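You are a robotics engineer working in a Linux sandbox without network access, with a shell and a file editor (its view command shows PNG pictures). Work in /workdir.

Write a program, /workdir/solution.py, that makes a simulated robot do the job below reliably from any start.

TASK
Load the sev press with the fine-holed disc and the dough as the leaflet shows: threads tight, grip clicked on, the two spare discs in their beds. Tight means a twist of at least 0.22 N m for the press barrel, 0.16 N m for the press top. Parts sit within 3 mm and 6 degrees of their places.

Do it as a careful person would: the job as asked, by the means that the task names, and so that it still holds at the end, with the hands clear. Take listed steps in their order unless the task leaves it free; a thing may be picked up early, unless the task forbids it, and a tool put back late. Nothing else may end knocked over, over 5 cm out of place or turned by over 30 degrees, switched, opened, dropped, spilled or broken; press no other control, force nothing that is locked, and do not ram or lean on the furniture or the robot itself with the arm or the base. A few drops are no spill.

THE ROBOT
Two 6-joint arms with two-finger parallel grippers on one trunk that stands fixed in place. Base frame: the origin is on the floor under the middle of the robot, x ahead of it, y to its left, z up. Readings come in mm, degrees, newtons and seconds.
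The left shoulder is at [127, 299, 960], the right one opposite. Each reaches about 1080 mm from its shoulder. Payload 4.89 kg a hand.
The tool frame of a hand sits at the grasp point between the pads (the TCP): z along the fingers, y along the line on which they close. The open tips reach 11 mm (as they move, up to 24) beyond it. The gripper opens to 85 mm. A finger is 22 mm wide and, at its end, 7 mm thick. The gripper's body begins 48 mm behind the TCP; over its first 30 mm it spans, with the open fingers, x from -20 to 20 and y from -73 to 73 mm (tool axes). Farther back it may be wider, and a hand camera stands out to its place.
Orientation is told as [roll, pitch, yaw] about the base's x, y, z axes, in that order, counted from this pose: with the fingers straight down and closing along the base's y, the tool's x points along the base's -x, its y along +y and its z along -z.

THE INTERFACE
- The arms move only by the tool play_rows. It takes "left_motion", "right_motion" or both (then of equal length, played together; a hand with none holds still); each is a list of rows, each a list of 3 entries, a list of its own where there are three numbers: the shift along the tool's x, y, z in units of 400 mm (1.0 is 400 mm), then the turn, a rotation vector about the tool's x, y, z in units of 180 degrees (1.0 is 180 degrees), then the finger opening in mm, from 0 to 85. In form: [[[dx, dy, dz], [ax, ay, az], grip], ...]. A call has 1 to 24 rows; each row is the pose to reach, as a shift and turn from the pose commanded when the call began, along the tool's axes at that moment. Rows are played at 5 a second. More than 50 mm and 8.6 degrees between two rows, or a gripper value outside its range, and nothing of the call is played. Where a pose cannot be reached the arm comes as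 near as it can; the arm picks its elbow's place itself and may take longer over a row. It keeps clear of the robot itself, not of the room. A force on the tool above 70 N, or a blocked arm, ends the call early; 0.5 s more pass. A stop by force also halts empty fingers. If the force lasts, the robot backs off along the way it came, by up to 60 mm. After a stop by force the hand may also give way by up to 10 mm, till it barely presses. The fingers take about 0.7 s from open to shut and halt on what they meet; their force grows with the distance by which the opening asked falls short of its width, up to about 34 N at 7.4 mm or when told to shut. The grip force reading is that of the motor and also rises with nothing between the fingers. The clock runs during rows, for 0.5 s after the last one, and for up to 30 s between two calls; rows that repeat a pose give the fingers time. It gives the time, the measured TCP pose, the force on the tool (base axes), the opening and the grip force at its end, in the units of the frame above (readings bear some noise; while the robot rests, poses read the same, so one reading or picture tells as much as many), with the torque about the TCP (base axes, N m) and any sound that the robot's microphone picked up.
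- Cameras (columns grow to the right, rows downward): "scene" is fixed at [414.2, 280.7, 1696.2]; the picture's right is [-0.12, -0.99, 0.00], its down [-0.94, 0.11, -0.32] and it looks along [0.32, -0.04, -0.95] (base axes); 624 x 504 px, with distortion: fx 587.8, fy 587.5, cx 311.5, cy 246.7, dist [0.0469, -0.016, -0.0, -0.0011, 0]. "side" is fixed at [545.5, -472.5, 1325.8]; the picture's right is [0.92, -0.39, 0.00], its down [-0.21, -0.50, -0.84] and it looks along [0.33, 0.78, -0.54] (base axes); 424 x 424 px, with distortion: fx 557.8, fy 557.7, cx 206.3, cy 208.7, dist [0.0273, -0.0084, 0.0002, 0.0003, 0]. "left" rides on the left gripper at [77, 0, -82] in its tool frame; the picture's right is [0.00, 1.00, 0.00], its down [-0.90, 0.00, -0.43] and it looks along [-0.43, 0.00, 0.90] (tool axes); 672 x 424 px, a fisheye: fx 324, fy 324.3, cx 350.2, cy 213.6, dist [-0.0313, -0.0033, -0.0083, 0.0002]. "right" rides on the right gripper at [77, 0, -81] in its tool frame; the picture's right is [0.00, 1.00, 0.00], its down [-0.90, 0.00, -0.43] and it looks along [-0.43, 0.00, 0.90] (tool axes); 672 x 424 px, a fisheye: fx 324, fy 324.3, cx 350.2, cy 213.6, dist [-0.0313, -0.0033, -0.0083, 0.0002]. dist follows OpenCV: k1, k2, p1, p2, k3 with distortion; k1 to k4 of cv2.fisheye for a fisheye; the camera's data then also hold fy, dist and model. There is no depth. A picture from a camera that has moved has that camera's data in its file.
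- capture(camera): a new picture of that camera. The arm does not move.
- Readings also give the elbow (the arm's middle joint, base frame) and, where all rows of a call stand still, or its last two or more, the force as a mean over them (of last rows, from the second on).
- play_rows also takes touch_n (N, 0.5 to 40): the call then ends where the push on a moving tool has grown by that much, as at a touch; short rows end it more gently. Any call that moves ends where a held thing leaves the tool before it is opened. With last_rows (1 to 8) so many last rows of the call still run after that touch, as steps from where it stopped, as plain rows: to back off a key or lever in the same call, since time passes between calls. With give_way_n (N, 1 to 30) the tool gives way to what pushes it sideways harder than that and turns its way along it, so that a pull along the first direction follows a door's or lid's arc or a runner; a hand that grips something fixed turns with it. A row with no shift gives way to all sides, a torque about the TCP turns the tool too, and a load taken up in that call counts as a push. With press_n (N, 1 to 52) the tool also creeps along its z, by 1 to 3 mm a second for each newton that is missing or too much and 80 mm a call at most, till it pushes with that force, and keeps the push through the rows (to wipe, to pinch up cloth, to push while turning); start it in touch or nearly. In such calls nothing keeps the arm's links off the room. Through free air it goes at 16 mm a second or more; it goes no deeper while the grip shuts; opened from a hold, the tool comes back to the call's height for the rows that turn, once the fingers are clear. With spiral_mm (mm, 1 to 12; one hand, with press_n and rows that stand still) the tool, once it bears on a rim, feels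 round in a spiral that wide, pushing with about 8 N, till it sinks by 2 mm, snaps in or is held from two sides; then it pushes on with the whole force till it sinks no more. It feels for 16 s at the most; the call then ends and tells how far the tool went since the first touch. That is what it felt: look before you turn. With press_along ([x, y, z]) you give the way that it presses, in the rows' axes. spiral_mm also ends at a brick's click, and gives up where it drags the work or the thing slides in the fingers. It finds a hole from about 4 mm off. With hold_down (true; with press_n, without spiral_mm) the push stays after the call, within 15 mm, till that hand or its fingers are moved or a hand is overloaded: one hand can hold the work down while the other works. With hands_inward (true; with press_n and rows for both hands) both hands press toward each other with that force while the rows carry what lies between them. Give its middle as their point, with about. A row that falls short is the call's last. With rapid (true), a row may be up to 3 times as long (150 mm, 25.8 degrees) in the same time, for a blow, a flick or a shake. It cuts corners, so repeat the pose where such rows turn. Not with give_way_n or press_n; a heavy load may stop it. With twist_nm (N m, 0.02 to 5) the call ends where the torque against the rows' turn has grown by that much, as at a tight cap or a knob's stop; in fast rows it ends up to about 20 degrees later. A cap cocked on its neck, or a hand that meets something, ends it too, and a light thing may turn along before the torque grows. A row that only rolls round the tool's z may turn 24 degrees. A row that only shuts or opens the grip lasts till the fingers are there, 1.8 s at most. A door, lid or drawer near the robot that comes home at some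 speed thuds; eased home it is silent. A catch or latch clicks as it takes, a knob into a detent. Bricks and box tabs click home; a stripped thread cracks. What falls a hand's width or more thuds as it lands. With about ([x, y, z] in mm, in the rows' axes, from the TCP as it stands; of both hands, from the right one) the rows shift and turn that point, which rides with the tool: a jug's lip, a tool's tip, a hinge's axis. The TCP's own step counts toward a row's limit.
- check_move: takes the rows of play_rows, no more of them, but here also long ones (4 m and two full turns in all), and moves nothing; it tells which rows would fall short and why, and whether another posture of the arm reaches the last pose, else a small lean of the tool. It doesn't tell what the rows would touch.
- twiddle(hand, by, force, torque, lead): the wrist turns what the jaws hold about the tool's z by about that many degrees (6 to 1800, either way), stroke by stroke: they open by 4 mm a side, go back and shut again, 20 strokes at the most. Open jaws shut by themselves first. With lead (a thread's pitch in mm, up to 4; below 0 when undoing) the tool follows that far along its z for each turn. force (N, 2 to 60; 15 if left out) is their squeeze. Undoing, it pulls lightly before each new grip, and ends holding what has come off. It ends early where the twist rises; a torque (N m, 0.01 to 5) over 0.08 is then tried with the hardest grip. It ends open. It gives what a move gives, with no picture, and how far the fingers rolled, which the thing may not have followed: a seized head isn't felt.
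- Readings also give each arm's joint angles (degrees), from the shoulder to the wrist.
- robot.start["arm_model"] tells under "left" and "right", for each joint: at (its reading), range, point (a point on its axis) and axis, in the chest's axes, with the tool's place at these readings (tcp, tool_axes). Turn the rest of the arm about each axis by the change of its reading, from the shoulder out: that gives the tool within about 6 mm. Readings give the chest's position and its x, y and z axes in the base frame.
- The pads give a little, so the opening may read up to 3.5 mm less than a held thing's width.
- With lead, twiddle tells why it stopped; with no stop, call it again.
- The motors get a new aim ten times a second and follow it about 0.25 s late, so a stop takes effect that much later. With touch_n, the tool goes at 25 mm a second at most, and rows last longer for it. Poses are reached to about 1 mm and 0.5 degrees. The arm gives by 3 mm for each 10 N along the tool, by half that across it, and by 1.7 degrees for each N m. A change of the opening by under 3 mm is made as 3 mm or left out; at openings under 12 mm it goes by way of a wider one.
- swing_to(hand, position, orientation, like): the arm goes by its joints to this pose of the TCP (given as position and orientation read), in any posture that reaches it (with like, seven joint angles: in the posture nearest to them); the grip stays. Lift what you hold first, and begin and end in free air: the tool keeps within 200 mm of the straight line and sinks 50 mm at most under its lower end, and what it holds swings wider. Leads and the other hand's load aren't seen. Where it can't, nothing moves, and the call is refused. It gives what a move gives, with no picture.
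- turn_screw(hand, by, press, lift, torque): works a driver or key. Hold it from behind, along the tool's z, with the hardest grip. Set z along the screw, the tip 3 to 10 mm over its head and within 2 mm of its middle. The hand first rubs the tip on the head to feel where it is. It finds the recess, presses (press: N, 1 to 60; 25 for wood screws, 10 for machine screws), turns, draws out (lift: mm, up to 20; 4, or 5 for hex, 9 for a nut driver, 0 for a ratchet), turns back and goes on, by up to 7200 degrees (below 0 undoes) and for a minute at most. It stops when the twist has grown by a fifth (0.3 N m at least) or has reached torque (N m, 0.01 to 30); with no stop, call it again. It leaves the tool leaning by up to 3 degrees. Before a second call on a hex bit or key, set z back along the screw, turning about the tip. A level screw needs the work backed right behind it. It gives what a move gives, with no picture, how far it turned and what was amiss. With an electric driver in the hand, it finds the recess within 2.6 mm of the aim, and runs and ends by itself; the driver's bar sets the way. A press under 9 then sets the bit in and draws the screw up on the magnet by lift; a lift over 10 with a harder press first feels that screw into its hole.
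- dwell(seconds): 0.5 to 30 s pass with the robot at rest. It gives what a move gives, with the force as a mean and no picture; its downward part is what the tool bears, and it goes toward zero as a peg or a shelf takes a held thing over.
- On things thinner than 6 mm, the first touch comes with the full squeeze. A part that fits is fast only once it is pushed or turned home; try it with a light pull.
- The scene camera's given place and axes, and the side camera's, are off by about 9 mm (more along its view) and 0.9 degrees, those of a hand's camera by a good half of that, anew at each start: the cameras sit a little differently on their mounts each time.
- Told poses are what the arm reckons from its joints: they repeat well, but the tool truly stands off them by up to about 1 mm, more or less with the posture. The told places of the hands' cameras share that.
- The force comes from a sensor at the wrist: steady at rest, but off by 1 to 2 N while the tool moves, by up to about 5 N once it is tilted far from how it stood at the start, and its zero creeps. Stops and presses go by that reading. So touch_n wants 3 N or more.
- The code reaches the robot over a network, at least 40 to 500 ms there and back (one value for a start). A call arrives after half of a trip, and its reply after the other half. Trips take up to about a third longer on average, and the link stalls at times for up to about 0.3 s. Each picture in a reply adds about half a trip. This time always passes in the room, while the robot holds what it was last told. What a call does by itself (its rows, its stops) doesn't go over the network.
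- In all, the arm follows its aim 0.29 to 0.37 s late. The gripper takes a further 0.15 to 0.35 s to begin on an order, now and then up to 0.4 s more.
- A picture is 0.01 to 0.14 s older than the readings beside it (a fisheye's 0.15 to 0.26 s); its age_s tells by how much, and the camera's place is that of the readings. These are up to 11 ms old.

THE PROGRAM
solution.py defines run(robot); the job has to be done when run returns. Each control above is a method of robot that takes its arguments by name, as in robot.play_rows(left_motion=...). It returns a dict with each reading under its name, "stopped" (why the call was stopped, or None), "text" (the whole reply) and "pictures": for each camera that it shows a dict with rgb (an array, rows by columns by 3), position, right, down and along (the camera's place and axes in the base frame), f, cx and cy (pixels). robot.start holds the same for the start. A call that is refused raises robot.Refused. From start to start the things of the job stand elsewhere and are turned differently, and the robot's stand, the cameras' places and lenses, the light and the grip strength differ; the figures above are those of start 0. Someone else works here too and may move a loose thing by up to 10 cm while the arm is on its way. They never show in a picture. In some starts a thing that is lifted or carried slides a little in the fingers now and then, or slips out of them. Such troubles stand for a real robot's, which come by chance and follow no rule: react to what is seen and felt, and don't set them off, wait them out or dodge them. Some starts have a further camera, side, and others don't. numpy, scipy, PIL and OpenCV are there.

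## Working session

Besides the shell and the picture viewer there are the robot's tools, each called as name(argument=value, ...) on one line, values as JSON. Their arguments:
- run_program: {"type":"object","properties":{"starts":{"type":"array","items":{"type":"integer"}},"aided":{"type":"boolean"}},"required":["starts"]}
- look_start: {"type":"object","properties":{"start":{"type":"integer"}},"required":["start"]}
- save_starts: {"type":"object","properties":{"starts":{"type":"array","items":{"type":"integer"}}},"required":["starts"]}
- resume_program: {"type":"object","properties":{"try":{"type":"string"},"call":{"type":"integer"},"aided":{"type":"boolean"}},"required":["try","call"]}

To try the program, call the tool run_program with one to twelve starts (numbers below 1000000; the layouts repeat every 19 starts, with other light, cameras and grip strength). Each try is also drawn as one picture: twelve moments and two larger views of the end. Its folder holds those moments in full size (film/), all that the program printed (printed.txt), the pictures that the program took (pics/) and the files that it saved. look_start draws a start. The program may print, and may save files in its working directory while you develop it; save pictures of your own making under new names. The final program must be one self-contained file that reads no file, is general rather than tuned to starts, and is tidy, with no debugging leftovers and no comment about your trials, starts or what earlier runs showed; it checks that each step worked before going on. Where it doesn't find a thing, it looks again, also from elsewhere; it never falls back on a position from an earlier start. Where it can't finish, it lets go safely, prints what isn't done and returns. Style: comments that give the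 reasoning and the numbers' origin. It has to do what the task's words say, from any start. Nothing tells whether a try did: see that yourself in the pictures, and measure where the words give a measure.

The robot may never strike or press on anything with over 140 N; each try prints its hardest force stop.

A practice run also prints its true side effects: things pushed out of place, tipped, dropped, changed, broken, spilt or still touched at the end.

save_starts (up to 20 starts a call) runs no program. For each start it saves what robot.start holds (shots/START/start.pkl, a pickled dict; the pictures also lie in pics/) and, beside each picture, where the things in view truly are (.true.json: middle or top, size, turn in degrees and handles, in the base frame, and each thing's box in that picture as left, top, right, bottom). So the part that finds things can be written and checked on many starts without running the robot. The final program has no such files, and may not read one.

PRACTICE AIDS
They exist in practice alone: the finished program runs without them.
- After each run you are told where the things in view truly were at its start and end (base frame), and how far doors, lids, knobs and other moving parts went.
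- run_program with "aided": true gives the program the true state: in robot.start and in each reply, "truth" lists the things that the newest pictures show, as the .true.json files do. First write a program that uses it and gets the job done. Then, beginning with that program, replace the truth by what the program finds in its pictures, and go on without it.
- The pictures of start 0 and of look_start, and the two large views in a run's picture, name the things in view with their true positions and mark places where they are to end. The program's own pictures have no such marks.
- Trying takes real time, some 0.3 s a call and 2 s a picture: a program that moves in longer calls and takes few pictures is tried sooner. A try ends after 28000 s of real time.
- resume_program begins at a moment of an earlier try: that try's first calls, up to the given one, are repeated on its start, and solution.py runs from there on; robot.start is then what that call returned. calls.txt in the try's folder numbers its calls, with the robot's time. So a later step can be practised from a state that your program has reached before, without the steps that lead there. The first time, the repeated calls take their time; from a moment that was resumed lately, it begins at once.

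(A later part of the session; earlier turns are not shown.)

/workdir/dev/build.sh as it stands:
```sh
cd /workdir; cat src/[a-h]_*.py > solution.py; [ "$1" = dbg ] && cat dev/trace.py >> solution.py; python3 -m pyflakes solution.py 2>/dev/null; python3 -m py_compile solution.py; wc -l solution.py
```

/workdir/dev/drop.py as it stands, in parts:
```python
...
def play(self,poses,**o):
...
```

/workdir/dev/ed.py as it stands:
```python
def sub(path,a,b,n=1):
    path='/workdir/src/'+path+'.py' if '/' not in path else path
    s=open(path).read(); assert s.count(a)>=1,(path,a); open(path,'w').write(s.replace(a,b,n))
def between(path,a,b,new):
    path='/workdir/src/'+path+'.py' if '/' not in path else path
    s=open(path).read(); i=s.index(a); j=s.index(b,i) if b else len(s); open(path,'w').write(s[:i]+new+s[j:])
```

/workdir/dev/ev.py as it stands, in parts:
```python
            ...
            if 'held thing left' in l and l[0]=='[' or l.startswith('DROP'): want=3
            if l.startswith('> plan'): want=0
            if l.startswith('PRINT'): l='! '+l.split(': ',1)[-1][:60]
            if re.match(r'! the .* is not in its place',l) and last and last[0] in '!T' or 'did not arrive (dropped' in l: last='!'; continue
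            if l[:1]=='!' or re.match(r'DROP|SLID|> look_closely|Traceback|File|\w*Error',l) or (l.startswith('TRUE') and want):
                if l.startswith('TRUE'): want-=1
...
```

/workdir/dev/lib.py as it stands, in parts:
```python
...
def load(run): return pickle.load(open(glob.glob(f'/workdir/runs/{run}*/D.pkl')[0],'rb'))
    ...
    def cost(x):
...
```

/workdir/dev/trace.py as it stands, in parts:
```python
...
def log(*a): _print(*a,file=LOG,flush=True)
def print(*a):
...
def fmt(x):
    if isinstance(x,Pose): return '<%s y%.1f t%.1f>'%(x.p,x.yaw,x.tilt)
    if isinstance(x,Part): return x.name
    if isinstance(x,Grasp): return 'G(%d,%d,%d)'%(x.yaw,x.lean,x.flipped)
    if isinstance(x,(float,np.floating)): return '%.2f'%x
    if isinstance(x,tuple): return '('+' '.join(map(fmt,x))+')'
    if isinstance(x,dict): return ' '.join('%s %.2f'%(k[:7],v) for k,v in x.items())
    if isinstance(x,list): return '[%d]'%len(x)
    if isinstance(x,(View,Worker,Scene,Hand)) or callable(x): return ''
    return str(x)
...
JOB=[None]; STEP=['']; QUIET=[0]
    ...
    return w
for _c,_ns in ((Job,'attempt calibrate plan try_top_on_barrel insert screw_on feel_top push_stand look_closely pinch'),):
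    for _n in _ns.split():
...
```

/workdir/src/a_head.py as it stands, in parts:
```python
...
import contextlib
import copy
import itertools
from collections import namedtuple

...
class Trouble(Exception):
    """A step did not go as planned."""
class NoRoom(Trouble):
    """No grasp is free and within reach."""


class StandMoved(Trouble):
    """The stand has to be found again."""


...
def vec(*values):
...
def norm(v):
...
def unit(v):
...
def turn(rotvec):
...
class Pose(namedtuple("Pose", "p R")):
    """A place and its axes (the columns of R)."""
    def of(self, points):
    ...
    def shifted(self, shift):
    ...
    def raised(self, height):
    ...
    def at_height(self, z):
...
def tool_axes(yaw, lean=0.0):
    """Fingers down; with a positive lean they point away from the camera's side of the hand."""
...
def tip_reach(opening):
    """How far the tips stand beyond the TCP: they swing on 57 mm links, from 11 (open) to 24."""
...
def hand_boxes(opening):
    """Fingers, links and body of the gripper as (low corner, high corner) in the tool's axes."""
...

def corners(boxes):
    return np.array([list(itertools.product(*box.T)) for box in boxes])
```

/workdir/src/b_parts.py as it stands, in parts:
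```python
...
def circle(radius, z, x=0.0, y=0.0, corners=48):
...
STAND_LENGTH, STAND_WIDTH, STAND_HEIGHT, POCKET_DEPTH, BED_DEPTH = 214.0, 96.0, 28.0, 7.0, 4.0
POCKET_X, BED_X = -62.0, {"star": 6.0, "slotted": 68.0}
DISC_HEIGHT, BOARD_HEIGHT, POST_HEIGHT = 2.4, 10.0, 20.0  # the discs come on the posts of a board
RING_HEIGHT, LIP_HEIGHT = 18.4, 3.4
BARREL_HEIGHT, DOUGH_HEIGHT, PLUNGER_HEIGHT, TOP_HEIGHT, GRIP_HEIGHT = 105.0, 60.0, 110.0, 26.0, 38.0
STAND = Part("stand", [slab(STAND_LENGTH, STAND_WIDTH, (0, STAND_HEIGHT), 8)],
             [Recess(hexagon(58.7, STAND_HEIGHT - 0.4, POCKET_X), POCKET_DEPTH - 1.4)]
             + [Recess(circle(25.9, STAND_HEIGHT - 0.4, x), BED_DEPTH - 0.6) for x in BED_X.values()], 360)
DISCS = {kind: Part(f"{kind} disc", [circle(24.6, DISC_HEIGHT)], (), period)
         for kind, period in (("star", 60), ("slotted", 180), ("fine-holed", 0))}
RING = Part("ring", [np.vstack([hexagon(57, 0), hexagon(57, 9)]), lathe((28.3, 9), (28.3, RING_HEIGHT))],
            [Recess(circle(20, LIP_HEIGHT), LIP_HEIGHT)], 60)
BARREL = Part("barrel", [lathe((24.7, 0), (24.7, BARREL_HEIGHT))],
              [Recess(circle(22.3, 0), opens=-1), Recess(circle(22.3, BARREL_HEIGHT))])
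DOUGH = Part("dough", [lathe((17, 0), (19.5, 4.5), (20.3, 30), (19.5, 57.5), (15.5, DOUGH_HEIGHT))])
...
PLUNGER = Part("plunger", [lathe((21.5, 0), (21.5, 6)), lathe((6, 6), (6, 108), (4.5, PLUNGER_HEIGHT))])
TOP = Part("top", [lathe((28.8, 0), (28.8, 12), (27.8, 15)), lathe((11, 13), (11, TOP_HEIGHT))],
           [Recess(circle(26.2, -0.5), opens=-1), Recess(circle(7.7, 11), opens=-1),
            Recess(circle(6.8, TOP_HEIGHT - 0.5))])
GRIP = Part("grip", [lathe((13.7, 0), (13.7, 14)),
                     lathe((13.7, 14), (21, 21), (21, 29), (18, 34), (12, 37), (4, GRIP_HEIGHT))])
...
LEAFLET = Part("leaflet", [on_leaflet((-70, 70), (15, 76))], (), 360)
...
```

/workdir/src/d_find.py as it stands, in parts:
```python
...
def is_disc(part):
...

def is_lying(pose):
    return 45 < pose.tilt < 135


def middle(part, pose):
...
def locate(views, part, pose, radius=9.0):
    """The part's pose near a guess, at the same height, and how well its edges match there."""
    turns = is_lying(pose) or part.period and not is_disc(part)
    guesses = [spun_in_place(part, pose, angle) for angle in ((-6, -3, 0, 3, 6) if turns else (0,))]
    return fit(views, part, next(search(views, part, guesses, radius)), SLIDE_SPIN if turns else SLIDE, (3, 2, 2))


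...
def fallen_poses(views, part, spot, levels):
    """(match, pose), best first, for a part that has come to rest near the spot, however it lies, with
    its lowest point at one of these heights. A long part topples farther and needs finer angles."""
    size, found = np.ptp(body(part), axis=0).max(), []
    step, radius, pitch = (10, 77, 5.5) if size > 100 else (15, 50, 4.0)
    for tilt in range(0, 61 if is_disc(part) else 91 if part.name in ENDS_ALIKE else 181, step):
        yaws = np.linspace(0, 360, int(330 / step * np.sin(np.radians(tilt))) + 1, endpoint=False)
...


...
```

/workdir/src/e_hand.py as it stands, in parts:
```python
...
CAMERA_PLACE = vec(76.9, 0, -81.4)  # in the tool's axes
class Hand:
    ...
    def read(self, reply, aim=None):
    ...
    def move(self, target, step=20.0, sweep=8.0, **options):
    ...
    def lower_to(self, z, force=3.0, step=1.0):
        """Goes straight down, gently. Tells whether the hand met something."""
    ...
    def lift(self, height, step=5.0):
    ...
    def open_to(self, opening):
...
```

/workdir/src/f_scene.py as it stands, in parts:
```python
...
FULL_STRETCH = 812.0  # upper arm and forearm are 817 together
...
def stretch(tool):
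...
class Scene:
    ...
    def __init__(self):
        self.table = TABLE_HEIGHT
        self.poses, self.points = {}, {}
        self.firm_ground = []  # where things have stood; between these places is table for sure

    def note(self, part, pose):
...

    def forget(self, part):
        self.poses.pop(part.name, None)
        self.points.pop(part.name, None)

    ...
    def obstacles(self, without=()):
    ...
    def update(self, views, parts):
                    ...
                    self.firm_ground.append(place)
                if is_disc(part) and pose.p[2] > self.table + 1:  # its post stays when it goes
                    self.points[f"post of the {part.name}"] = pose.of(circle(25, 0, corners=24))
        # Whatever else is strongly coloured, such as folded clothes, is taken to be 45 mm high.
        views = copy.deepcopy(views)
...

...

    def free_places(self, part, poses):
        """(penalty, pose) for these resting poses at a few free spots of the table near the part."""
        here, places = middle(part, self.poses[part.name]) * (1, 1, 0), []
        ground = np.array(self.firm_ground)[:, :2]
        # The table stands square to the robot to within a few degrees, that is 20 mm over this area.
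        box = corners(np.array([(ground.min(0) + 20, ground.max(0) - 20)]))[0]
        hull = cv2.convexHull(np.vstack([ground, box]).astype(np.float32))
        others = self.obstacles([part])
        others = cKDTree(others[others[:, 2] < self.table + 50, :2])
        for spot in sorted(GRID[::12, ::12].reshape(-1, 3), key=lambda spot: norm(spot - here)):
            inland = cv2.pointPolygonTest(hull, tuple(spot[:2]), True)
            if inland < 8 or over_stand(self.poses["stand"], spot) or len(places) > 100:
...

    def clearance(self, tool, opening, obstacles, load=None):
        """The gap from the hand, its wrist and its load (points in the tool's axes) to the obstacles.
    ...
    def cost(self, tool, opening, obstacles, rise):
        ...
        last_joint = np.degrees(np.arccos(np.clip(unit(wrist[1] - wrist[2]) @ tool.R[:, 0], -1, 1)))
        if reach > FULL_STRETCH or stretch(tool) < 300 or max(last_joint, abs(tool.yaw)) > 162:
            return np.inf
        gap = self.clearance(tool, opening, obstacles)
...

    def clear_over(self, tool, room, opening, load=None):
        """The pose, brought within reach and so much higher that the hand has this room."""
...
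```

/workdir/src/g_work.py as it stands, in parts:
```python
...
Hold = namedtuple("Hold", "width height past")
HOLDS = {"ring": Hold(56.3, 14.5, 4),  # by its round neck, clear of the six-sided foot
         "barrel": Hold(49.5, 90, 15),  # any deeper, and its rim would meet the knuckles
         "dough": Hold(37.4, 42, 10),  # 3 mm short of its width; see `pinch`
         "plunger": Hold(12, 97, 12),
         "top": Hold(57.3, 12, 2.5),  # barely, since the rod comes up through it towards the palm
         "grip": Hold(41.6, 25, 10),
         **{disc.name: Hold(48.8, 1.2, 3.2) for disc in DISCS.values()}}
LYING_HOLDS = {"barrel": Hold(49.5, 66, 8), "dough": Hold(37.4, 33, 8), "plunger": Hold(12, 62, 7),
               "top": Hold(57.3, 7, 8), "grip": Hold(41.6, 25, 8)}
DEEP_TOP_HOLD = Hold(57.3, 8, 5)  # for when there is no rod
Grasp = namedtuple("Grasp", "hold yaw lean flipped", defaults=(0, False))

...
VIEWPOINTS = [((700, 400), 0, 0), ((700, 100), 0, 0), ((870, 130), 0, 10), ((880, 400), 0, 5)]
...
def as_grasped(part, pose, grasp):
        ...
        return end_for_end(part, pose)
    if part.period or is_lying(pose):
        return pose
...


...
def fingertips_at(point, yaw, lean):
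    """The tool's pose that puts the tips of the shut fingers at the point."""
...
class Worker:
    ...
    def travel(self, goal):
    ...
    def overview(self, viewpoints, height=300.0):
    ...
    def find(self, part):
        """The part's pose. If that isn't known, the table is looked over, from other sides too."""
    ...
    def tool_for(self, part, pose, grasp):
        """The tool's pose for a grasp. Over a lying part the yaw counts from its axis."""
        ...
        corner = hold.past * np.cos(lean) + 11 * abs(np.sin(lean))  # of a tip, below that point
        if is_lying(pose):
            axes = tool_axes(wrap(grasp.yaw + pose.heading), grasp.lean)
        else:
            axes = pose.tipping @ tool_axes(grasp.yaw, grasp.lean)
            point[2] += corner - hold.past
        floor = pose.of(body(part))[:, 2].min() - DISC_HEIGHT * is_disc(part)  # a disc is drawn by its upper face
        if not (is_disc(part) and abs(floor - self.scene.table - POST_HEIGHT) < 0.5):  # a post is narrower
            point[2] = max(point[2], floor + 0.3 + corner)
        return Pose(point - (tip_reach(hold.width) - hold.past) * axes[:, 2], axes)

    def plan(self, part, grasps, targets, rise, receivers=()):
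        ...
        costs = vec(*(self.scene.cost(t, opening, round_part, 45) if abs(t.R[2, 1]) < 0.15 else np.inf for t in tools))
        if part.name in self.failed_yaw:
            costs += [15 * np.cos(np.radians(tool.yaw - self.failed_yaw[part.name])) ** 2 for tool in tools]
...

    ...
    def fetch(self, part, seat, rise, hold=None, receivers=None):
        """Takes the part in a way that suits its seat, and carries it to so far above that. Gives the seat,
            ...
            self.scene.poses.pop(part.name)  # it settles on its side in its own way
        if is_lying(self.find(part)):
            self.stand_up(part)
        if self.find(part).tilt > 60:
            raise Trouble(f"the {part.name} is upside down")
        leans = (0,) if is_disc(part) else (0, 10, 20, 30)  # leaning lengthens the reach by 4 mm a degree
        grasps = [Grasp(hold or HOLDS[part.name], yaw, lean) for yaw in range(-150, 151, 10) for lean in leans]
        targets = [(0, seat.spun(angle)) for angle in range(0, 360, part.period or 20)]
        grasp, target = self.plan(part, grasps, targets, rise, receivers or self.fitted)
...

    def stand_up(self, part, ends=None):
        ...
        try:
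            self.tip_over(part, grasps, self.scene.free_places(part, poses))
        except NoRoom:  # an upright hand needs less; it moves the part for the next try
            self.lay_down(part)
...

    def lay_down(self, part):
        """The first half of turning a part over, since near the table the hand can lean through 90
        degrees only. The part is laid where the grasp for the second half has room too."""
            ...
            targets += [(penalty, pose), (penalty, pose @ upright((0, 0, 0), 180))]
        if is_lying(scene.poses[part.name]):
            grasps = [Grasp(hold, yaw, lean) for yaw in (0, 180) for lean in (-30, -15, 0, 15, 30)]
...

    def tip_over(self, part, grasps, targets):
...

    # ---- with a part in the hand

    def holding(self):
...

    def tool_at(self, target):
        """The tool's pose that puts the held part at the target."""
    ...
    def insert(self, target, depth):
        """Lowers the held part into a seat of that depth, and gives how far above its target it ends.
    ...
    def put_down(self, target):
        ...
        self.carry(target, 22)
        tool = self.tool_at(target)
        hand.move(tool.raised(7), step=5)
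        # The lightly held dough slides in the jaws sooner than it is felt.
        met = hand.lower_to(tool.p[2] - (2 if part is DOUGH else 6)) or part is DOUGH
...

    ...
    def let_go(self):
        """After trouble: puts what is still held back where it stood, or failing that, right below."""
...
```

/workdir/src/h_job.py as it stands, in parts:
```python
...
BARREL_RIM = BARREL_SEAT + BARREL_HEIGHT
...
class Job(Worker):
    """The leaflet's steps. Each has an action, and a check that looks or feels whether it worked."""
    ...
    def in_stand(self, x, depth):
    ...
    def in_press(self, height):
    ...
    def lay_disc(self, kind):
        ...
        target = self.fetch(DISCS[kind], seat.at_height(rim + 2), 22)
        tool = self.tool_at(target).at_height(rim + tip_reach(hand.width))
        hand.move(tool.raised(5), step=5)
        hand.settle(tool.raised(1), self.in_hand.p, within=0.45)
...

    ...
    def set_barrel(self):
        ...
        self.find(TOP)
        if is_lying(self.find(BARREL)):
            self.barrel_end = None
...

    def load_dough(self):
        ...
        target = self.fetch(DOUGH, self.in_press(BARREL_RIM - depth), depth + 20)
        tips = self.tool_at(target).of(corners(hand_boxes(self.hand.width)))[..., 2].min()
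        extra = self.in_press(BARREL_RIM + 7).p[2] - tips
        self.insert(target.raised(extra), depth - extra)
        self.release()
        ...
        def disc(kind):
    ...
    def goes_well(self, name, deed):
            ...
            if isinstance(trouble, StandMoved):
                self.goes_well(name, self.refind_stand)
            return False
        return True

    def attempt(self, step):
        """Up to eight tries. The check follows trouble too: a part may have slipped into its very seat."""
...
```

```bash
cd /workdir && python3 - <<'E'
import sys; sys.path.insert(0,'dev')
from ed import *
sub('a_head','''    """No grasp is free and within reach."""
''','''    """No grasp is free and within reach."""

    def __init__(self, part):
        super().__init__(f"there is no room to take the {part.name}")
        self.part = part
''')
sub('b_parts','''DISC_HEIGHT, BOARD_HEIGHT, POST_HEIGHT = 2.4, 10.0, 20.0  # the discs come on the posts of a board
''','''DISC_HEIGHT = 2.4
BOARD_WIDTH, BOARD_HEIGHT, POST_RADIUS, POST_HEIGHT = 46.0, 10.0, 16.5, 20.0  # the discs come on a board's posts
''')
sub('d_find','''def is_lying(pose):
    return 45 < pose.tilt < 135
''','''def is_lying(part, pose):
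    """Whether the part is on its side. The flat ones only ever lean on something."""
    return 45 < pose.tilt < 135 and not is_disc(part) and part is not RING
''')
sub('d_find','turns = is_lying(pose) or','turns = is_lying(part, pose) or')
sub('d_find','''    if is_lying(pose):
        pose = Pose''','''    if is_lying(part, pose):
        pose = Pose''')
sub('d_find','range(0, 61 if is_disc','range(0, 76 if is_disc')
sub('g_work','if part.period or is_lying(pose):','if part.period or is_lying(part, pose):')
sub('g_work','        if is_lying(pose):\n','        if is_lying(part, pose):\n')
sub('g_work','if is_lying(self.find(part)):','if is_lying(part, self.find(part)):')
sub('g_work','if is_lying(scene.poses[part.name]):','if is_lying(part, scene.poses[part.name]):')
sub('h_job','if is_lying(self.find(BARREL)):','if is_lying(BARREL, self.find(BARREL)):')
sub('g_work','if self.find(part).tilt > 60:','if self.find(part).tilt > 90:')
sub('f_scene','''        if reach > FULL_STRETCH or stretch(tool) < 300 or max(last_joint, abs(tool.yaw)) > 162:
''','''        straight = abs(unit(wrist[0] - wrist[1]) @ tool.R[:, 2]) > 0.88  # two wrist axes nearly in line
        if reach > FULL_STRETCH or stretch(tool) < 300 or max(last_joint, abs(tool.yaw)) > 162 or straight:
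''')
sub('f_scene','''                if is_disc(part) and pose.p[2] > self.table + 1:  # its post stays when it goes
                    self.points[f"post of the {part.name}"] = pose.of(circle(25, 0, corners=24))
''','''                if is_disc(part) and pose.p[2] > self.table + 1 and match > 0.75:
                    self.note_post(part, pose.p)
''')
sub('f_scene','''    def forget(self, part):''','''    def note_post(self, disc, top):
        """The board runs under the posts on which the discs were seen. It is noted 2 mm low, so that the
        fingertips may come down to it."""
        self.posts[disc.name] = top
        ends = max(itertools.product(self.posts.values(), repeat=2), key=lambda pair: norm(pair[0] - pair[1]))
        plank = np.linspace(*ends, 12)[:, None] + circle(BOARD_WIDTH / 2, BOARD_HEIGHT - POST_HEIGHT - 2, corners=16)
        self.points["board"] = np.vstack([*plank, *(p + circle(POST_RADIUS, 0, corners=16) for p in self.posts.values())])

    def forget(self, part):''')
sub('f_scene','self.poses, self.points = {}, {}','self.poses, self.points, self.posts = {}, {}, {}')
sub('f_scene','''    def free_places(self, part, poses):''','''    def inland(self, spot):
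        """How far the spot lies within what is surely table. The table stands square to the robot to
        within a few degrees, that is 20 mm over this area."""
        ground = np.array(self.firm_ground)[:, :2]
        box = corners(np.array([(ground.min(0) + 20, ground.max(0) - 20)]))[0]
        return cv2.pointPolygonTest(cv2.convexHull(np.vstack([ground, box]).astype(np.float32)), tuple(spot[:2]), True)

    def free_places(self, part, poses):''')
between('f_scene','''        ground = np.array(self.firm_ground)[:, :2]
        # The table stands''','''        others = self.obstacles([part])''','')
sub('f_scene','inland = cv2.pointPolygonTest(hull, tuple(spot[:2]), True)','inland = self.inland(spot)')
between('g_work','''        try:
            self.tip_over(part, grasps, self.scene.free_places''','''
    def lay_down''','''        self.tip_over(part, grasps, self.scene.free_places(part, poses))
''')
sub('g_work','''    # ---- with a part in the hand
''','''    def make_room(self, part):
        """Gets a part out of a tight spot. If it lies, an upright hand may still have room to lift it out."""
        try:
            with contextlib.suppress(NoRoom):
                if is_lying(part, self.scene.poses[part.name]):
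                    return self.lay_down(part)
            self.shove(part)
        finally:
            self.scene.poses.pop(part.name, None)

    def plan_shove(self, part):
        """The pose of the shut fingers and the shift that takes the part farthest from the things round it."""
        scene = self.scene
        centre, points, others = middle(part, scene.poses[part.name]), scene.points[part.name], scene.obstacles([part])
        floor = points[:, 2].min()
        walls, best = cKDTree(others[others[:, 2] > floor + 3, :2]), (-np.inf, None, None)
        for way, distance, yaw in itertools.product(circle(1, 0, corners=24), (20, 35, 50), range(-90, 91, 30)):
            room = walls.query(np.linspace(centre, centre + distance * way, 6)[:, :2])[0]
            run_up = 0 if is_disc(part) else ((centre - points) @ way).max() + 16
            tool = fingertips_at(np.minimum(centre, (np.inf, np.inf, floor + 18)) - run_up * way, yaw, 0)
            shift = (distance + 6 * bool(run_up)) * way
            if room.min() > room[0] - 2 and room[-1] > best[0] and scene.inland(centre + distance * way) > -10:
                worth = room[-1] - max(scene.cost(t, 0, others, 40) for t in (tool, tool.shifted(shift))) / 10
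                best = max(best, (worth, tool, shift), key=lambda choice: choice[0])
        if best[1] is None:
            raise Trouble(f"the {part.name} cannot be freed")
        return best[1:]

    def shove(self, part):
        """Slides a part into the open: a disc by pressing on its face, anything else from behind."""
        hand, (tool, shift) = self.hand, self.plan_shove(part)
        self.travel(self.scene.clear_over(tool.raised(40), 17, hand.width))
        hand.open_to(0)
        if is_disc(part):
            hand.lower_to(tool.p[2] - 5, step=3)
            hand.play([hand.aim] * 4, press_n=4)
            hand.move(hand.aim.shifted(shift), step=2.5, press_n=4)
        elif not hand.lower_to(tool.p[2], step=3):
            hand.move(hand.aim.shifted(shift), step=2.5, touch_n=5)
        hand.lift(40)

    # ---- with a part in the hand
''')
sub('h_job','''                self.goes_well(name, self.refind_stand)
''','''                self.goes_well(name, self.refind_stand)
            if isinstance(trouble, NoRoom):
                self.goes_well(name, functools.partial(self.make_room, trouble.part))
''')
sub('a_head','import copy\n','import copy\nimport functools\n')
sub('g_work','"dough": Hold(37.4, 33, 8)','"dough": Hold(37.4, 33, 7)')
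E
sh dev/build.sh dbg
cat >> dev/lib.py <<'E'

class FakeRobot:
    Refused=KeyError
    def __init__(s,d): s.start={**d['read'],**{k.replace('left','right'):v for k,v in d['read'].items()}}
PARTS={p.name:p for p in [STAND,LEAFLET,RING,BARREL,DOUGH,PLUNGER,TOP,GRIP,*DISCS.values()]}
def mkjob(D,n):
    d=[d for d in D if d['n']>=n][0]; J=Job(FakeRobot(d)); d0=[x for x in D if 'star disc' in x['step']][0]
    J.scene.table=d['poses']['stand'][0][2]
    for k,p in d0['poses'].items():
        if k.endswith('disc'): J.scene.note_post(PARTS[k],p[0])
        if k!='leaflet': J.scene.firm_ground.append(middle(PARTS[k],Pose(*p)))
    for k,p in d['poses'].items():
        if k in PARTS: J.scene.note(PARTS[k],Pose(*p))
    J.scene.firm_ground+=list(J.scene.points['stand'][::10]); J.scene.points['other things']=np.zeros((0,3))
    return J
E
cat > tmp/t3.py <<'E'
exec(open('dev/lib.py').read())
import time
for run,n,name in (('072_start48',79,'star disc'),('072_start48',283,'dough'),('072_start50',290,'dough'),('072_start51',78,'star disc'),('072_start52',380,'grip'),('072_start50',79,'star disc')):
    J=mkjob(load(run),n); part=PARTS[name]; print(run,name,J.scene.poses[name].p,round(J.scene.poses[name].tilt))
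    def take(p,g): raise Trouble('take %s'%(g[1:],))
    J.take=take
    for f in (lambda:J.fetch(part,J.in_stand(6,0).raised(2 if is_disc(part) else 100),22),lambda:J.lay_down(part),lambda:(lambda t,s:print('   shove',t.p,round(t.yaw),s))(*J.plan_shove(part))):
        t=time.time()
        try: f()
        except Trouble as e: print('   ',e,'%.1fs'%(time.time()-t))
E
python3 tmp/t3.py
```

```text
1868 solution.py
072_start48 star disc [772.71 180.14 760.65] 58Traceback (most recent call last):
  File "/workdir/tmp/t3.py", line 9, in <module>
    try: f()
         ~^^
  File "/workdir/tmp/t3.py", line 7, in <lambda>
    for f in (lambda:J.fetch(part,J.in_stand(6,0).raised(2 if is_disc(part) else 100),22),lambda:J.lay_down(part),lambda:(lambda t,s:print('   shove',t.p,round(t.yaw),s))(*J.plan_shove(part))):
                     ~~~~~~~^^^^^^^^^^^^^^^^^^^^^^^^^^^^^^^^^^^^^^^^^^^^^^^^^^^^^^^^^^^^^
  File "/workdir/src/g_work.py", line 311, in fetch
    grasp, target = self.plan(part, grasps, targets, rise, receivers or self.fitted)
                    ~~~~~~~~~^^^^^^^^^^^^^^^^^^^^^^^^^^^^^^^^^^^^^^^^^^^^^^^^^^^^^^^
  File "/workdir/src/g_work.py", line 239, in plan
    raise NoRoom(f"there is no room to take the {part.name}")
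          ~~~~~~^^^^^^^^^^^^^^^^^^^^^^^^^^^^^^^^^^^^^^^^^^^^^
  File "/workdir/src/a_head.py", line 30, in __init__
    super().__init__(f"there is no room to take the {part.name}")
                                                     ^^^^^^^^^
AttributeError: 'str' object has no attribute 'name'
```

```bash
cd /workdir && sed -i 's/raise NoRoom(f"there is no room to take the {part.name}")/raise NoRoom(part)/' src/g_work.py && python3 tmp/t3.py
```

```text
072_start48 star disc [772.71 180.14 760.65] 58
    there is no room to take the star disc 0.0s
    the star disc cannot be set upright 0.0s
    the star disc cannot be freed 0.4s
072_start48 dough [649.87 240.29 757.83] 76
    take (0, -30, False) 0.5s
    take (0, 15, False) 0.5s
   shove [728.99 240.17 780.52] 0 [-56.   0.   0.]
072_start50 dough [719.51 263.33 766.43] 90
    take (0, 30, True) 0.3s
    take (0, 0, False) 0.5s
   shove [796.79 265.45 788.52] 30 [-56.   0.   0.]
072_start51 star disc [708.55 135.13 746.3 ] 16
    there is no room to take the star disc 0.0s
    the star disc cannot be set upright 0.0s
    the star disc cannot be freed 0.3s
072_start52 grip [699.82  24.22 776.5 ] 144
    take (-150, -55, False) 0.4s
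    take (-150, -55, False) 0.4s
   shove [660.92  48.37 775.86] 0 [ 39.6 -39.6   0. ]
072_start50 star disc [817.61 251.92 754.5 ] 41
    take (-10, 0, False) 0.0s
    the star disc cannot be set upright 0.0s
   shove [816.05 251.99 780.71] -90 [-12.94 -48.3    0.  ]
```

```bash
cd /workdir && python3 - <<'E'
import sys; sys.path.insert(0,'dev')
from ed import *
sub('g_work','''            run_up = 0 if is_disc(part) else ((centre - points) @ way).max() + 16
            tool = fingertips_at(np.minimum(centre, (np.inf, np.inf, floor + 18)) - run_up * way, yaw, 0)
            shift = (distance + 6 * bool(run_up)) * way
''','''            behind = -12 if is_disc(part) else ((centre - points) @ way).max() + 16
            tool = fingertips_at(np.minimum(centre, (np.inf, np.inf, floor + 18)) - behind * way, yaw, 0)
            shift = (distance + 6 * (behind > 0)) * way  # with the gap from the fingers to the part
''')
sub('g_work','hand.lower_to(tool.p[2] - 5, step=3)\n            hand.play([hand.aim] * 4, press_n=4)','hand.lower_to(tool.p[2] - 10, step=3)\n            hand.play([hand.aim] * 4, press_n=4)')
sub('g_work','''Grasp = namedtuple("Grasp", "hold yaw lean flipped", defaults=(0, False))''','''Grasp = namedtuple("Grasp", "hold yaw lean flipped aside", defaults=(0, False, 0))  # aside: off the pads' middle''')
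sub('g_work','return Pose(point - (tip_reach(hold.width) - hold.past) * axes[:, 2], axes)','return Pose(point - axes @ (grasp.aside, 0, tip_reach(hold.width) - hold.past), axes)')
sub('g_work','''        if part.name in self.failed_yaw:''','''        costs += [4 * abs(grasp.aside) for grasp in grasps]
        if part.name in self.failed_yaw:''')
sub('g_work','''        grasps = [Grasp(hold or HOLDS[part.name], yaw, lean) for yaw in range(-150, 151, 10) for lean in leans]
''','''        grasps = [Grasp(hold or HOLDS[part.name], yaw, lean, aside=aside) for yaw in range(-150, 151, 10)
                  for lean in leans for aside in ((0, -7, 7) if is_disc(part) else (0,))]
''')
E
python3 tmp/t3.py | grep -A3 "star disc \[" | grep -v upright
```

```text
072_start48 star disc [772.71 180.14 760.65] 58
    there is no room to take the star disc 0.0s
   shove [764.66 169.74 783.36] -90 [-10.   -17.32   0.  ]
--
072_start51 star disc [708.55 135.13 746.3 ] 16
    take (-10, 0, False, 7) 0.0s
   shove [715.21 124.66 772.99] 90 [ 25.  -43.3   0. ]
--
072_start50 star disc [817.61 251.92 754.5 ] 41
    take (-10, 0, False, 0) 0.0s
   shove [812.94 240.4  780.71] 0 [-12.94 -48.3    0.  ]
```

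```bash
cd /workdir && cat > tmp/t4.py <<'E'
exec(open('dev/lib.py').read())
J=mkjob(load('072_start48'),79); part=PARTS['star disc']; S=J.scene; pose=S.poses[part.name]
for yaw in (-20,-10,0,10):
  for aside in (-7,0,7):
    t=J.tool_for(part,pose,Grasp(HOLDS[part.name],yaw,0,False,aside))
    if abs(t.R[2,1])<.15: print(yaw,aside,int(stretch(t)),{k:round(S.clearance(t,62.8,p),1) for k,p in S.points.items() if k in('stand','board','fine-holed disc','dough','other things')})
E
python3 tmp/t4.py | sed 's/np.float64//g'
```

```text
0 -7 497 {'board': (-24.6), 'stand': (-24.6), 'fine-holed disc': (-24.6), 'dough': (-24.6), 'other things': (-24.6)}
0 0 498 {'board': (-18.6), 'stand': (-18.6), 'fine-holed disc': (-18.6), 'dough': (-18.6), 'other things': (-18.6)}
0 7 500 {'board': (-12.7), 'stand': (-12.7), 'fine-holed disc': (-12.7), 'dough': (-12.7), 'other things': (-12.7)}
10 -7 497 {'board': (-26.7), 'stand': (-26.7), 'fine-holed disc': (-26.7), 'dough': (-26.7), 'other things': (-26.7)}
10 0 498 {'board': (-20.8), 'stand': (-20.8), 'fine-holed disc': (-20.8), 'dough': (-20.8), 'other things': (-20.8)}
10 7 499 {'board': (-14.9), 'stand': (-14.9), 'fine-holed disc': (-14.9), 'dough': (-14.9), 'other things': (-14.9)}
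```

```bash
cd /workdir && python3 - <<'E'
import sys; sys.path.insert(0,'dev')
from ed import *
between('g_work','        if self.find(part).tilt > 90:','        targets = [(0, seat.spun','''        tilt = self.find(part).tilt
        if tilt > 90:
            raise Trouble(f"the {part.name} is upside down")
        # Leaning lengthens the reach by 4 mm a degree. A flat disc is too thin for that.
        leans = (0, -15, 15, -25, 25) if tilt > 25 else (0,) if is_disc(part) else (0, 10, 20, 30)
        grasps = [Grasp(hold or HOLDS[part.name], yaw, lean, aside=aside) for yaw in range(-150, 151, 10)
                  for lean in leans for aside in ((0, -7, 7) if is_disc(part) else (0,))]
''')
sub('g_work','            point[2] += corner - hold.past\n','            point[2] += 0 if is_disc(part) else corner - hold.past\n')
sub('a_head','''def corners(boxes):
    return np.array([list(itertools.product(*box.T)) for box in boxes])
''','''def corners(boxes):
    return np.array([list(itertools.product(*box.T)) for box in boxes])


def tips_height(tool, opening):
    return tool.of(corners(hand_boxes(opening)))[..., 2].min()
''')
sub('h_job','''        tool = self.tool_at(target).at_height(rim + tip_reach(hand.width))
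''','''        tool = self.tool_at(target)
        tool = tool.raised(rim - tips_height(tool, hand.width))
''')
sub('h_job','''        tips = self.tool_at(target).of(corners(hand_boxes(self.hand.width)))[..., 2].min()
        extra = self.in_press(BARREL_RIM + 7).p[2] - tips
''','''        extra = self.in_press(BARREL_RIM + 7).p[2] - tips_height(self.tool_at(target), self.hand.width)
''')
E
python3 tmp/t3.py | grep -A1 "star disc \[" 
cat > dev/z4.py <<'E'

N_DROP=9
def _run(robot):
    job=Job(robot); JOB[0]=job
    job.right.move(Pose(vec(480, -330, 1080), tool_axes(0)), step=40)
    steps=job.steps(); job.attempt(steps[0]); globals()['P_DROP']=1
    plan=job.plan; force=[]
    def plan2(part,*a,**k):
        if part.name in force and DROPS.get((STEP[0],part.name)): force.remove(part.name); raise NoRoom(part)
        return plan(part,*a,**k)
    job.plan=plan2; force+=['slotted disc','grip','top']
    globals()['N_DROP']=1
    for s in steps[1:5]: log('PRINT RESULT:',job.attempt(s))
    globals()['N_DROP']=9
    for part,h,tip in ((DOUGH,100,45),(PLUNGER,110,80),(TOP,150,0),(GRIP,163,0)):
        for i in range(5):
            STEP[0]=part.name; log('=====',part.name,i)
            globals()['P_DROP']=i==0; TIP[0]=-tip if part is PLUNGER else tip
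            if job.goes_well(part.name,lambda:job.fetch(part,job.in_stand(POCKET_X,POCKET_DEPTH).raised(h),28)):
                log('PRINT FETCHED: fetched'); job.let_go(); break
    job.overview(VIEWPOINTS)
E
sed -i "s/return 'G(%d,%d,%d)'%(x.yaw,x.lean,x.flipped)/return 'G(%d,%d,%d,%d)'%x[1:]/; s/look_closely pinch'/look_closely pinch plan_shove'/" dev/trace.py
sed -i "s/DROP|SLID|> look_closely/DROP|SLID|> plan_shove|> look_closely/; s/if l.startswith('> plan'): want=0/if l.startswith('> plan'): want=2*('shove' in l)/" dev/ev.py
python3 - <<'E'
exec(open('/workdir/dev/lib.py').read())
t=Pose(vec(0,0,830),tool_axes(0))
for a in (45,-45,80,-80): print(a,(t@Pose(np.zeros(3),turn(vec(0,a,0)))).of(CAMERA_PLACE))
E
```

```text
072_start48 star disc [772.71 180.14 760.65] 58
    take (0, -15, False, -7) 0.1s
--
072_start51 star disc [708.55 135.13 746.3 ] 16
    take (-10, 0, False, 7) 0.0s
--
072_start50 star disc [817.61 251.92 754.5 ] 41
    take (0, -15, False, 0) 0.1s
45 [  3.18   0.   941.94]
-45 [-111.94    0.    833.18]
80 [ 66.81   0.   919.87]
-80 [-93.52   0.   768.4 ]
```

```bash
cd /workdir && sed -i 's/(PLUNGER,110,80)/(PLUNGER,110,68)/; s/-tip if part is PLUNGER else tip/tip/' dev/z4.py
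sh dev/build.sh dbg; cat dev/drop.py dev/z4.py >> solution.py
```

```text
1876 solution.py
```

run_program(starts=[53,54,55,57], aided=true)

```text
start 53: the program ran to its end; ended at 1793 s after 782 calls; force stops 0; side effects: none; picture: runs/073_start53/film.png
truly, at the start (base frame, mm): sev press stand middle [857.0, 229.0, 754.0], turned -93.0 degrees; six-sided ring middle [697.0, 379.0, 749.0], turned -63.0 degrees; fine-holed disc middle [747.0, 173.0, 761.0], turned -90.0 degrees; potato dough roll middle [987.0, 20.0, 770.0], turned 157.0 degrees; plunger middle [973.0, 352.0, 795.0], turned 99.0 degrees; star disc middle [747.0, 95.0, 761.0], turned -90.0 degrees; slotted disc middle [746.0, 251.0, 761.0], turned -90.0 degrees; press barrel middle [948.0, 446.0, 765.0], turned -44.0 degrees; press top middle [795.0, 399.0, 753.0], turned -22.0 degrees; wooden palm grip middle [687.0, -14.0, 759.0], turned 103.0 degrees; disc board middle [747.0, 173.0, 750.0], turned -90.0 degrees; folded blue t-shirt middle [875.0, -178.0, 771.0], turned -89.0 degrees; folded blue t-shirt middle [873.0, -175.0, 750.0], turned -91.0 degrees; steel saucer middle [907.0, 50.0, 745.0], turned 180.0 degrees
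truly, at the end (base frame, mm): sev press stand middle [854.0, 231.0, 754.0], turned -92.0 degrees; six-sided ring middle [856.0, 292.0, 770.0], turned -92.0 degrees; fine-holed disc middle [855.0, 292.0, 766.0], turned -90.0 degrees; potato dough roll middle [913.0, 54.0, 774.0], turned 62.0 degrees; plunger middle [906.0, 351.0, 754.0], turned 85.0 degrees; star disc middle [854.0, 223.0, 765.0], turned -92.0 degrees; slotted disc middle [850.0, 162.0, 765.0], turned -92.0 degrees; press barrel middle [948.0, 446.0, 765.0], turned -44.0 degrees; press top middle [838.0, 355.0, 769.0], turned 2.0 degrees; wooden palm grip middle [686.0, -13.0, 759.0], turned 96.0 degrees; sev press leaflet middle [1128.0, 258.0, 873.0], turned -91.0 degrees; disc board middle [747.0, 166.0, 750.0], turned -91.0 degrees

start 54: the program ran to its end; ended at 1531 s after 762 calls; force stops 0; side effects: none; picture: runs/073_start54/film.png
truly, at the start (base frame, mm): sev press stand middle [801.0, 234.0, 754.0], turned -95.0 degrees; six-sided ring middle [659.0, 370.0, 749.0], turned -93.0 degrees; fine-holed disc middle [679.0, 178.0, 761.0], turned -91.0 degrees; potato dough roll middle [808.0, 4.0, 770.0], turned -85.0 degrees; plunger middle [889.0, 506.0, 795.0], turned 48.0 degrees; star disc middle [678.0, 100.0, 761.0], turned -91.0 degrees; slotted disc middle [680.0, 256.0, 761.0], turned -91.0 degrees; press barrel middle [763.0, 495.0, 765.0], turned -61.0 degrees; press top middle [800.0, 401.0, 753.0], turned -51.0 degrees; wooden palm grip middle [767.0, 70.0, 759.0], turned -27.0 degrees; disc board middle [679.0, 178.0, 750.0], turned -91.0 degrees; folded blue t-shirt middle [825.0, -178.0, 771.0], turned -89.0 degrees; folded blue t-shirt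 middle [823.0, -175.0, 750.0], turned -91.0 degrees; steel saucer middle [857.0, 50.0, 745.0], turned 180.0 degrees
truly, at the end (base frame, mm): sev press stand middle [801.0, 234.0, 754.0], turned -95.0 degrees; six-sided ring middle [808.0, 295.0, 770.0], turned -96.0 degrees; fine-holed disc middle [807.0, 294.0, 766.0], turned -123.0 degrees; potato dough roll middle [795.0, 9.0, 770.0], turned -90.0 degrees; plunger middle [861.0, 505.0, 795.0], turned 42.0 degrees; star disc middle [802.0, 226.0, 765.0], turned -96.0 degrees; slotted disc middle [796.0, 165.0, 765.0], turned -96.0 degrees; press barrel middle [763.0, 495.0, 765.0], turned -61.0 degrees; press top middle [798.0, 400.0, 753.0], turned -59.0 degrees; wooden palm grip middle [903.0, 92.0, 759.0], turned 41.0 degrees; sev press leaflet middle [1048.0, 173.0, 873.0], turned -96.0 degrees; disc board middle [678.0, 173.0, 750.0], turned -91.0 degrees

start 55: the program ran to its end; ended at 1543 s after 750 calls; force stops 1, the hardest at 145 N; side effects: sev dough broken; pressed on window table with the arm or base; picture: runs/073_start55/film.png
truly, at the start (base frame, mm): sev press stand middle [850.0, 221.0, 754.0], turned -90.0 degrees; six-sided ring middle [716.0, 338.0, 749.0], turned -56.0 degrees; fine-holed disc middle [747.0, 171.0, 761.0], turned -91.0 degrees; potato dough roll middle [740.0, 13.0, 770.0], turned -41.0 degrees; plunger middle [958.0, 138.0, 795.0], turned 86.0 degrees; star disc middle [745.0, 93.0, 761.0], turned -91.0 degrees; slotted disc middle [748.0, 249.0, 761.0], turned -91.0 degrees; press barrel middle [709.0, 462.0, 765.0], turned 90.0 degrees; press top middle [834.0, 414.0, 753.0], turned 165.0 degrees; wooden palm grip middle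 [677.0, 214.0, 759.0], turned 170.0 degrees; disc board middle [747.0, 171.0, 750.0], turned -91.0 degrees
truly, at the end (base frame, mm): sev press stand middle [850.0, 222.0, 754.0], turned -90.0 degrees; six-sided ring middle [851.0, 282.0, 770.0], turned -30.0 degrees; fine-holed disc middle [851.0, 282.0, 766.0], turned -81.0 degrees; potato dough roll middle [887.0, 59.0, 753.0], turned 59.0 degrees; plunger middle [929.0, 91.0, 795.0], turned -160.0 degrees; star disc middle [850.0, 215.0, 765.0], turned 90.0 degrees; slotted disc middle [850.0, 152.0, 765.0], turned 90.0 degrees; press barrel middle [709.0, 462.0, 765.0], turned 90.0 degrees; press top middle [841.0, 432.0, 753.0], turned 168.0 degrees; wooden palm grip middle [674.0, 237.0, 759.0], turned 152.0 degrees; sev press leaflet middle [1122.0, 272.0, 873.0], turned -91.0 degrees; disc board middle [752.0, 186.0, 750.0], turned -88.0 degrees

start 57: the program ran to its end; ended at 1746 s after 809 calls; force stops 0; side effects: sev cap on the floor; picture: runs/073_start57/film.png
truly, at the start (base frame, mm): sev press stand middle [847.0, 229.0, 754.0], turned -110.0 degrees; six-sided ring middle [711.0, 439.0, 749.0], turned 24.0 degrees; fine-holed disc middle [660.0, 249.0, 761.0], turned -98.0 degrees; potato dough roll middle [967.0, -14.0, 770.0], turned -101.0 degrees; plunger middle [907.0, 434.0, 795.0], turned 168.0 degrees; star disc middle [649.0, 172.0, 761.0], turned -98.0 degrees; slotted disc middle [671.0, 327.0, 761.0], turned -98.0 degrees; press barrel middle [627.0, 462.0, 765.0], turned -13.0 degrees; press top middle [811.0, 424.0, 753.0], turned 51.0 degrees; wooden palm grip middle [703.0, 8.0, 759.0], turned -36.0 degrees; folded blue t-shirt middle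 [825.0, -178.0, 771.0], turned -89.0 degrees; folded blue t-shirt middle [823.0, -175.0, 750.0], turned -91.0 degrees; steel saucer middle [857.0, 50.0, 745.0], turned 180.0 degrees; disc board middle [660.0, 249.0, 750.0], turned -98.0 degrees
truly, at the end (base frame, mm): sev press stand middle [847.0, 229.0, 754.0], turned -110.0 degrees; six-sided ring middle [869.0, 287.0, 770.0], turned 130.0 degrees; fine-holed disc middle [868.0, 288.0, 766.0], turned -65.0 degrees; potato dough roll middle [891.0, 130.0, 770.0], turned -92.0 degrees; plunger middle [880.0, 433.0, 795.0], turned 166.0 degrees; star disc middle [845.0, 223.0, 765.0], turned -110.0 degrees; slotted disc middle [824.0, 165.0, 765.0], turned -111.0 degrees; press barrel middle [627.0, 462.0, 765.0], turned -13.0 degrees; press top middle [715.0, 891.0, 13.0], turned 131.0 degrees; wooden palm grip middle [673.0, 25.0, 759.0], turned -11.0 degrees; sev press leaflet middle [1060.0, 244.0, 873.0], turned -91.0 degrees; disc board middle [661.0, 244.0, 750.0], turned -98.0 degrees
```

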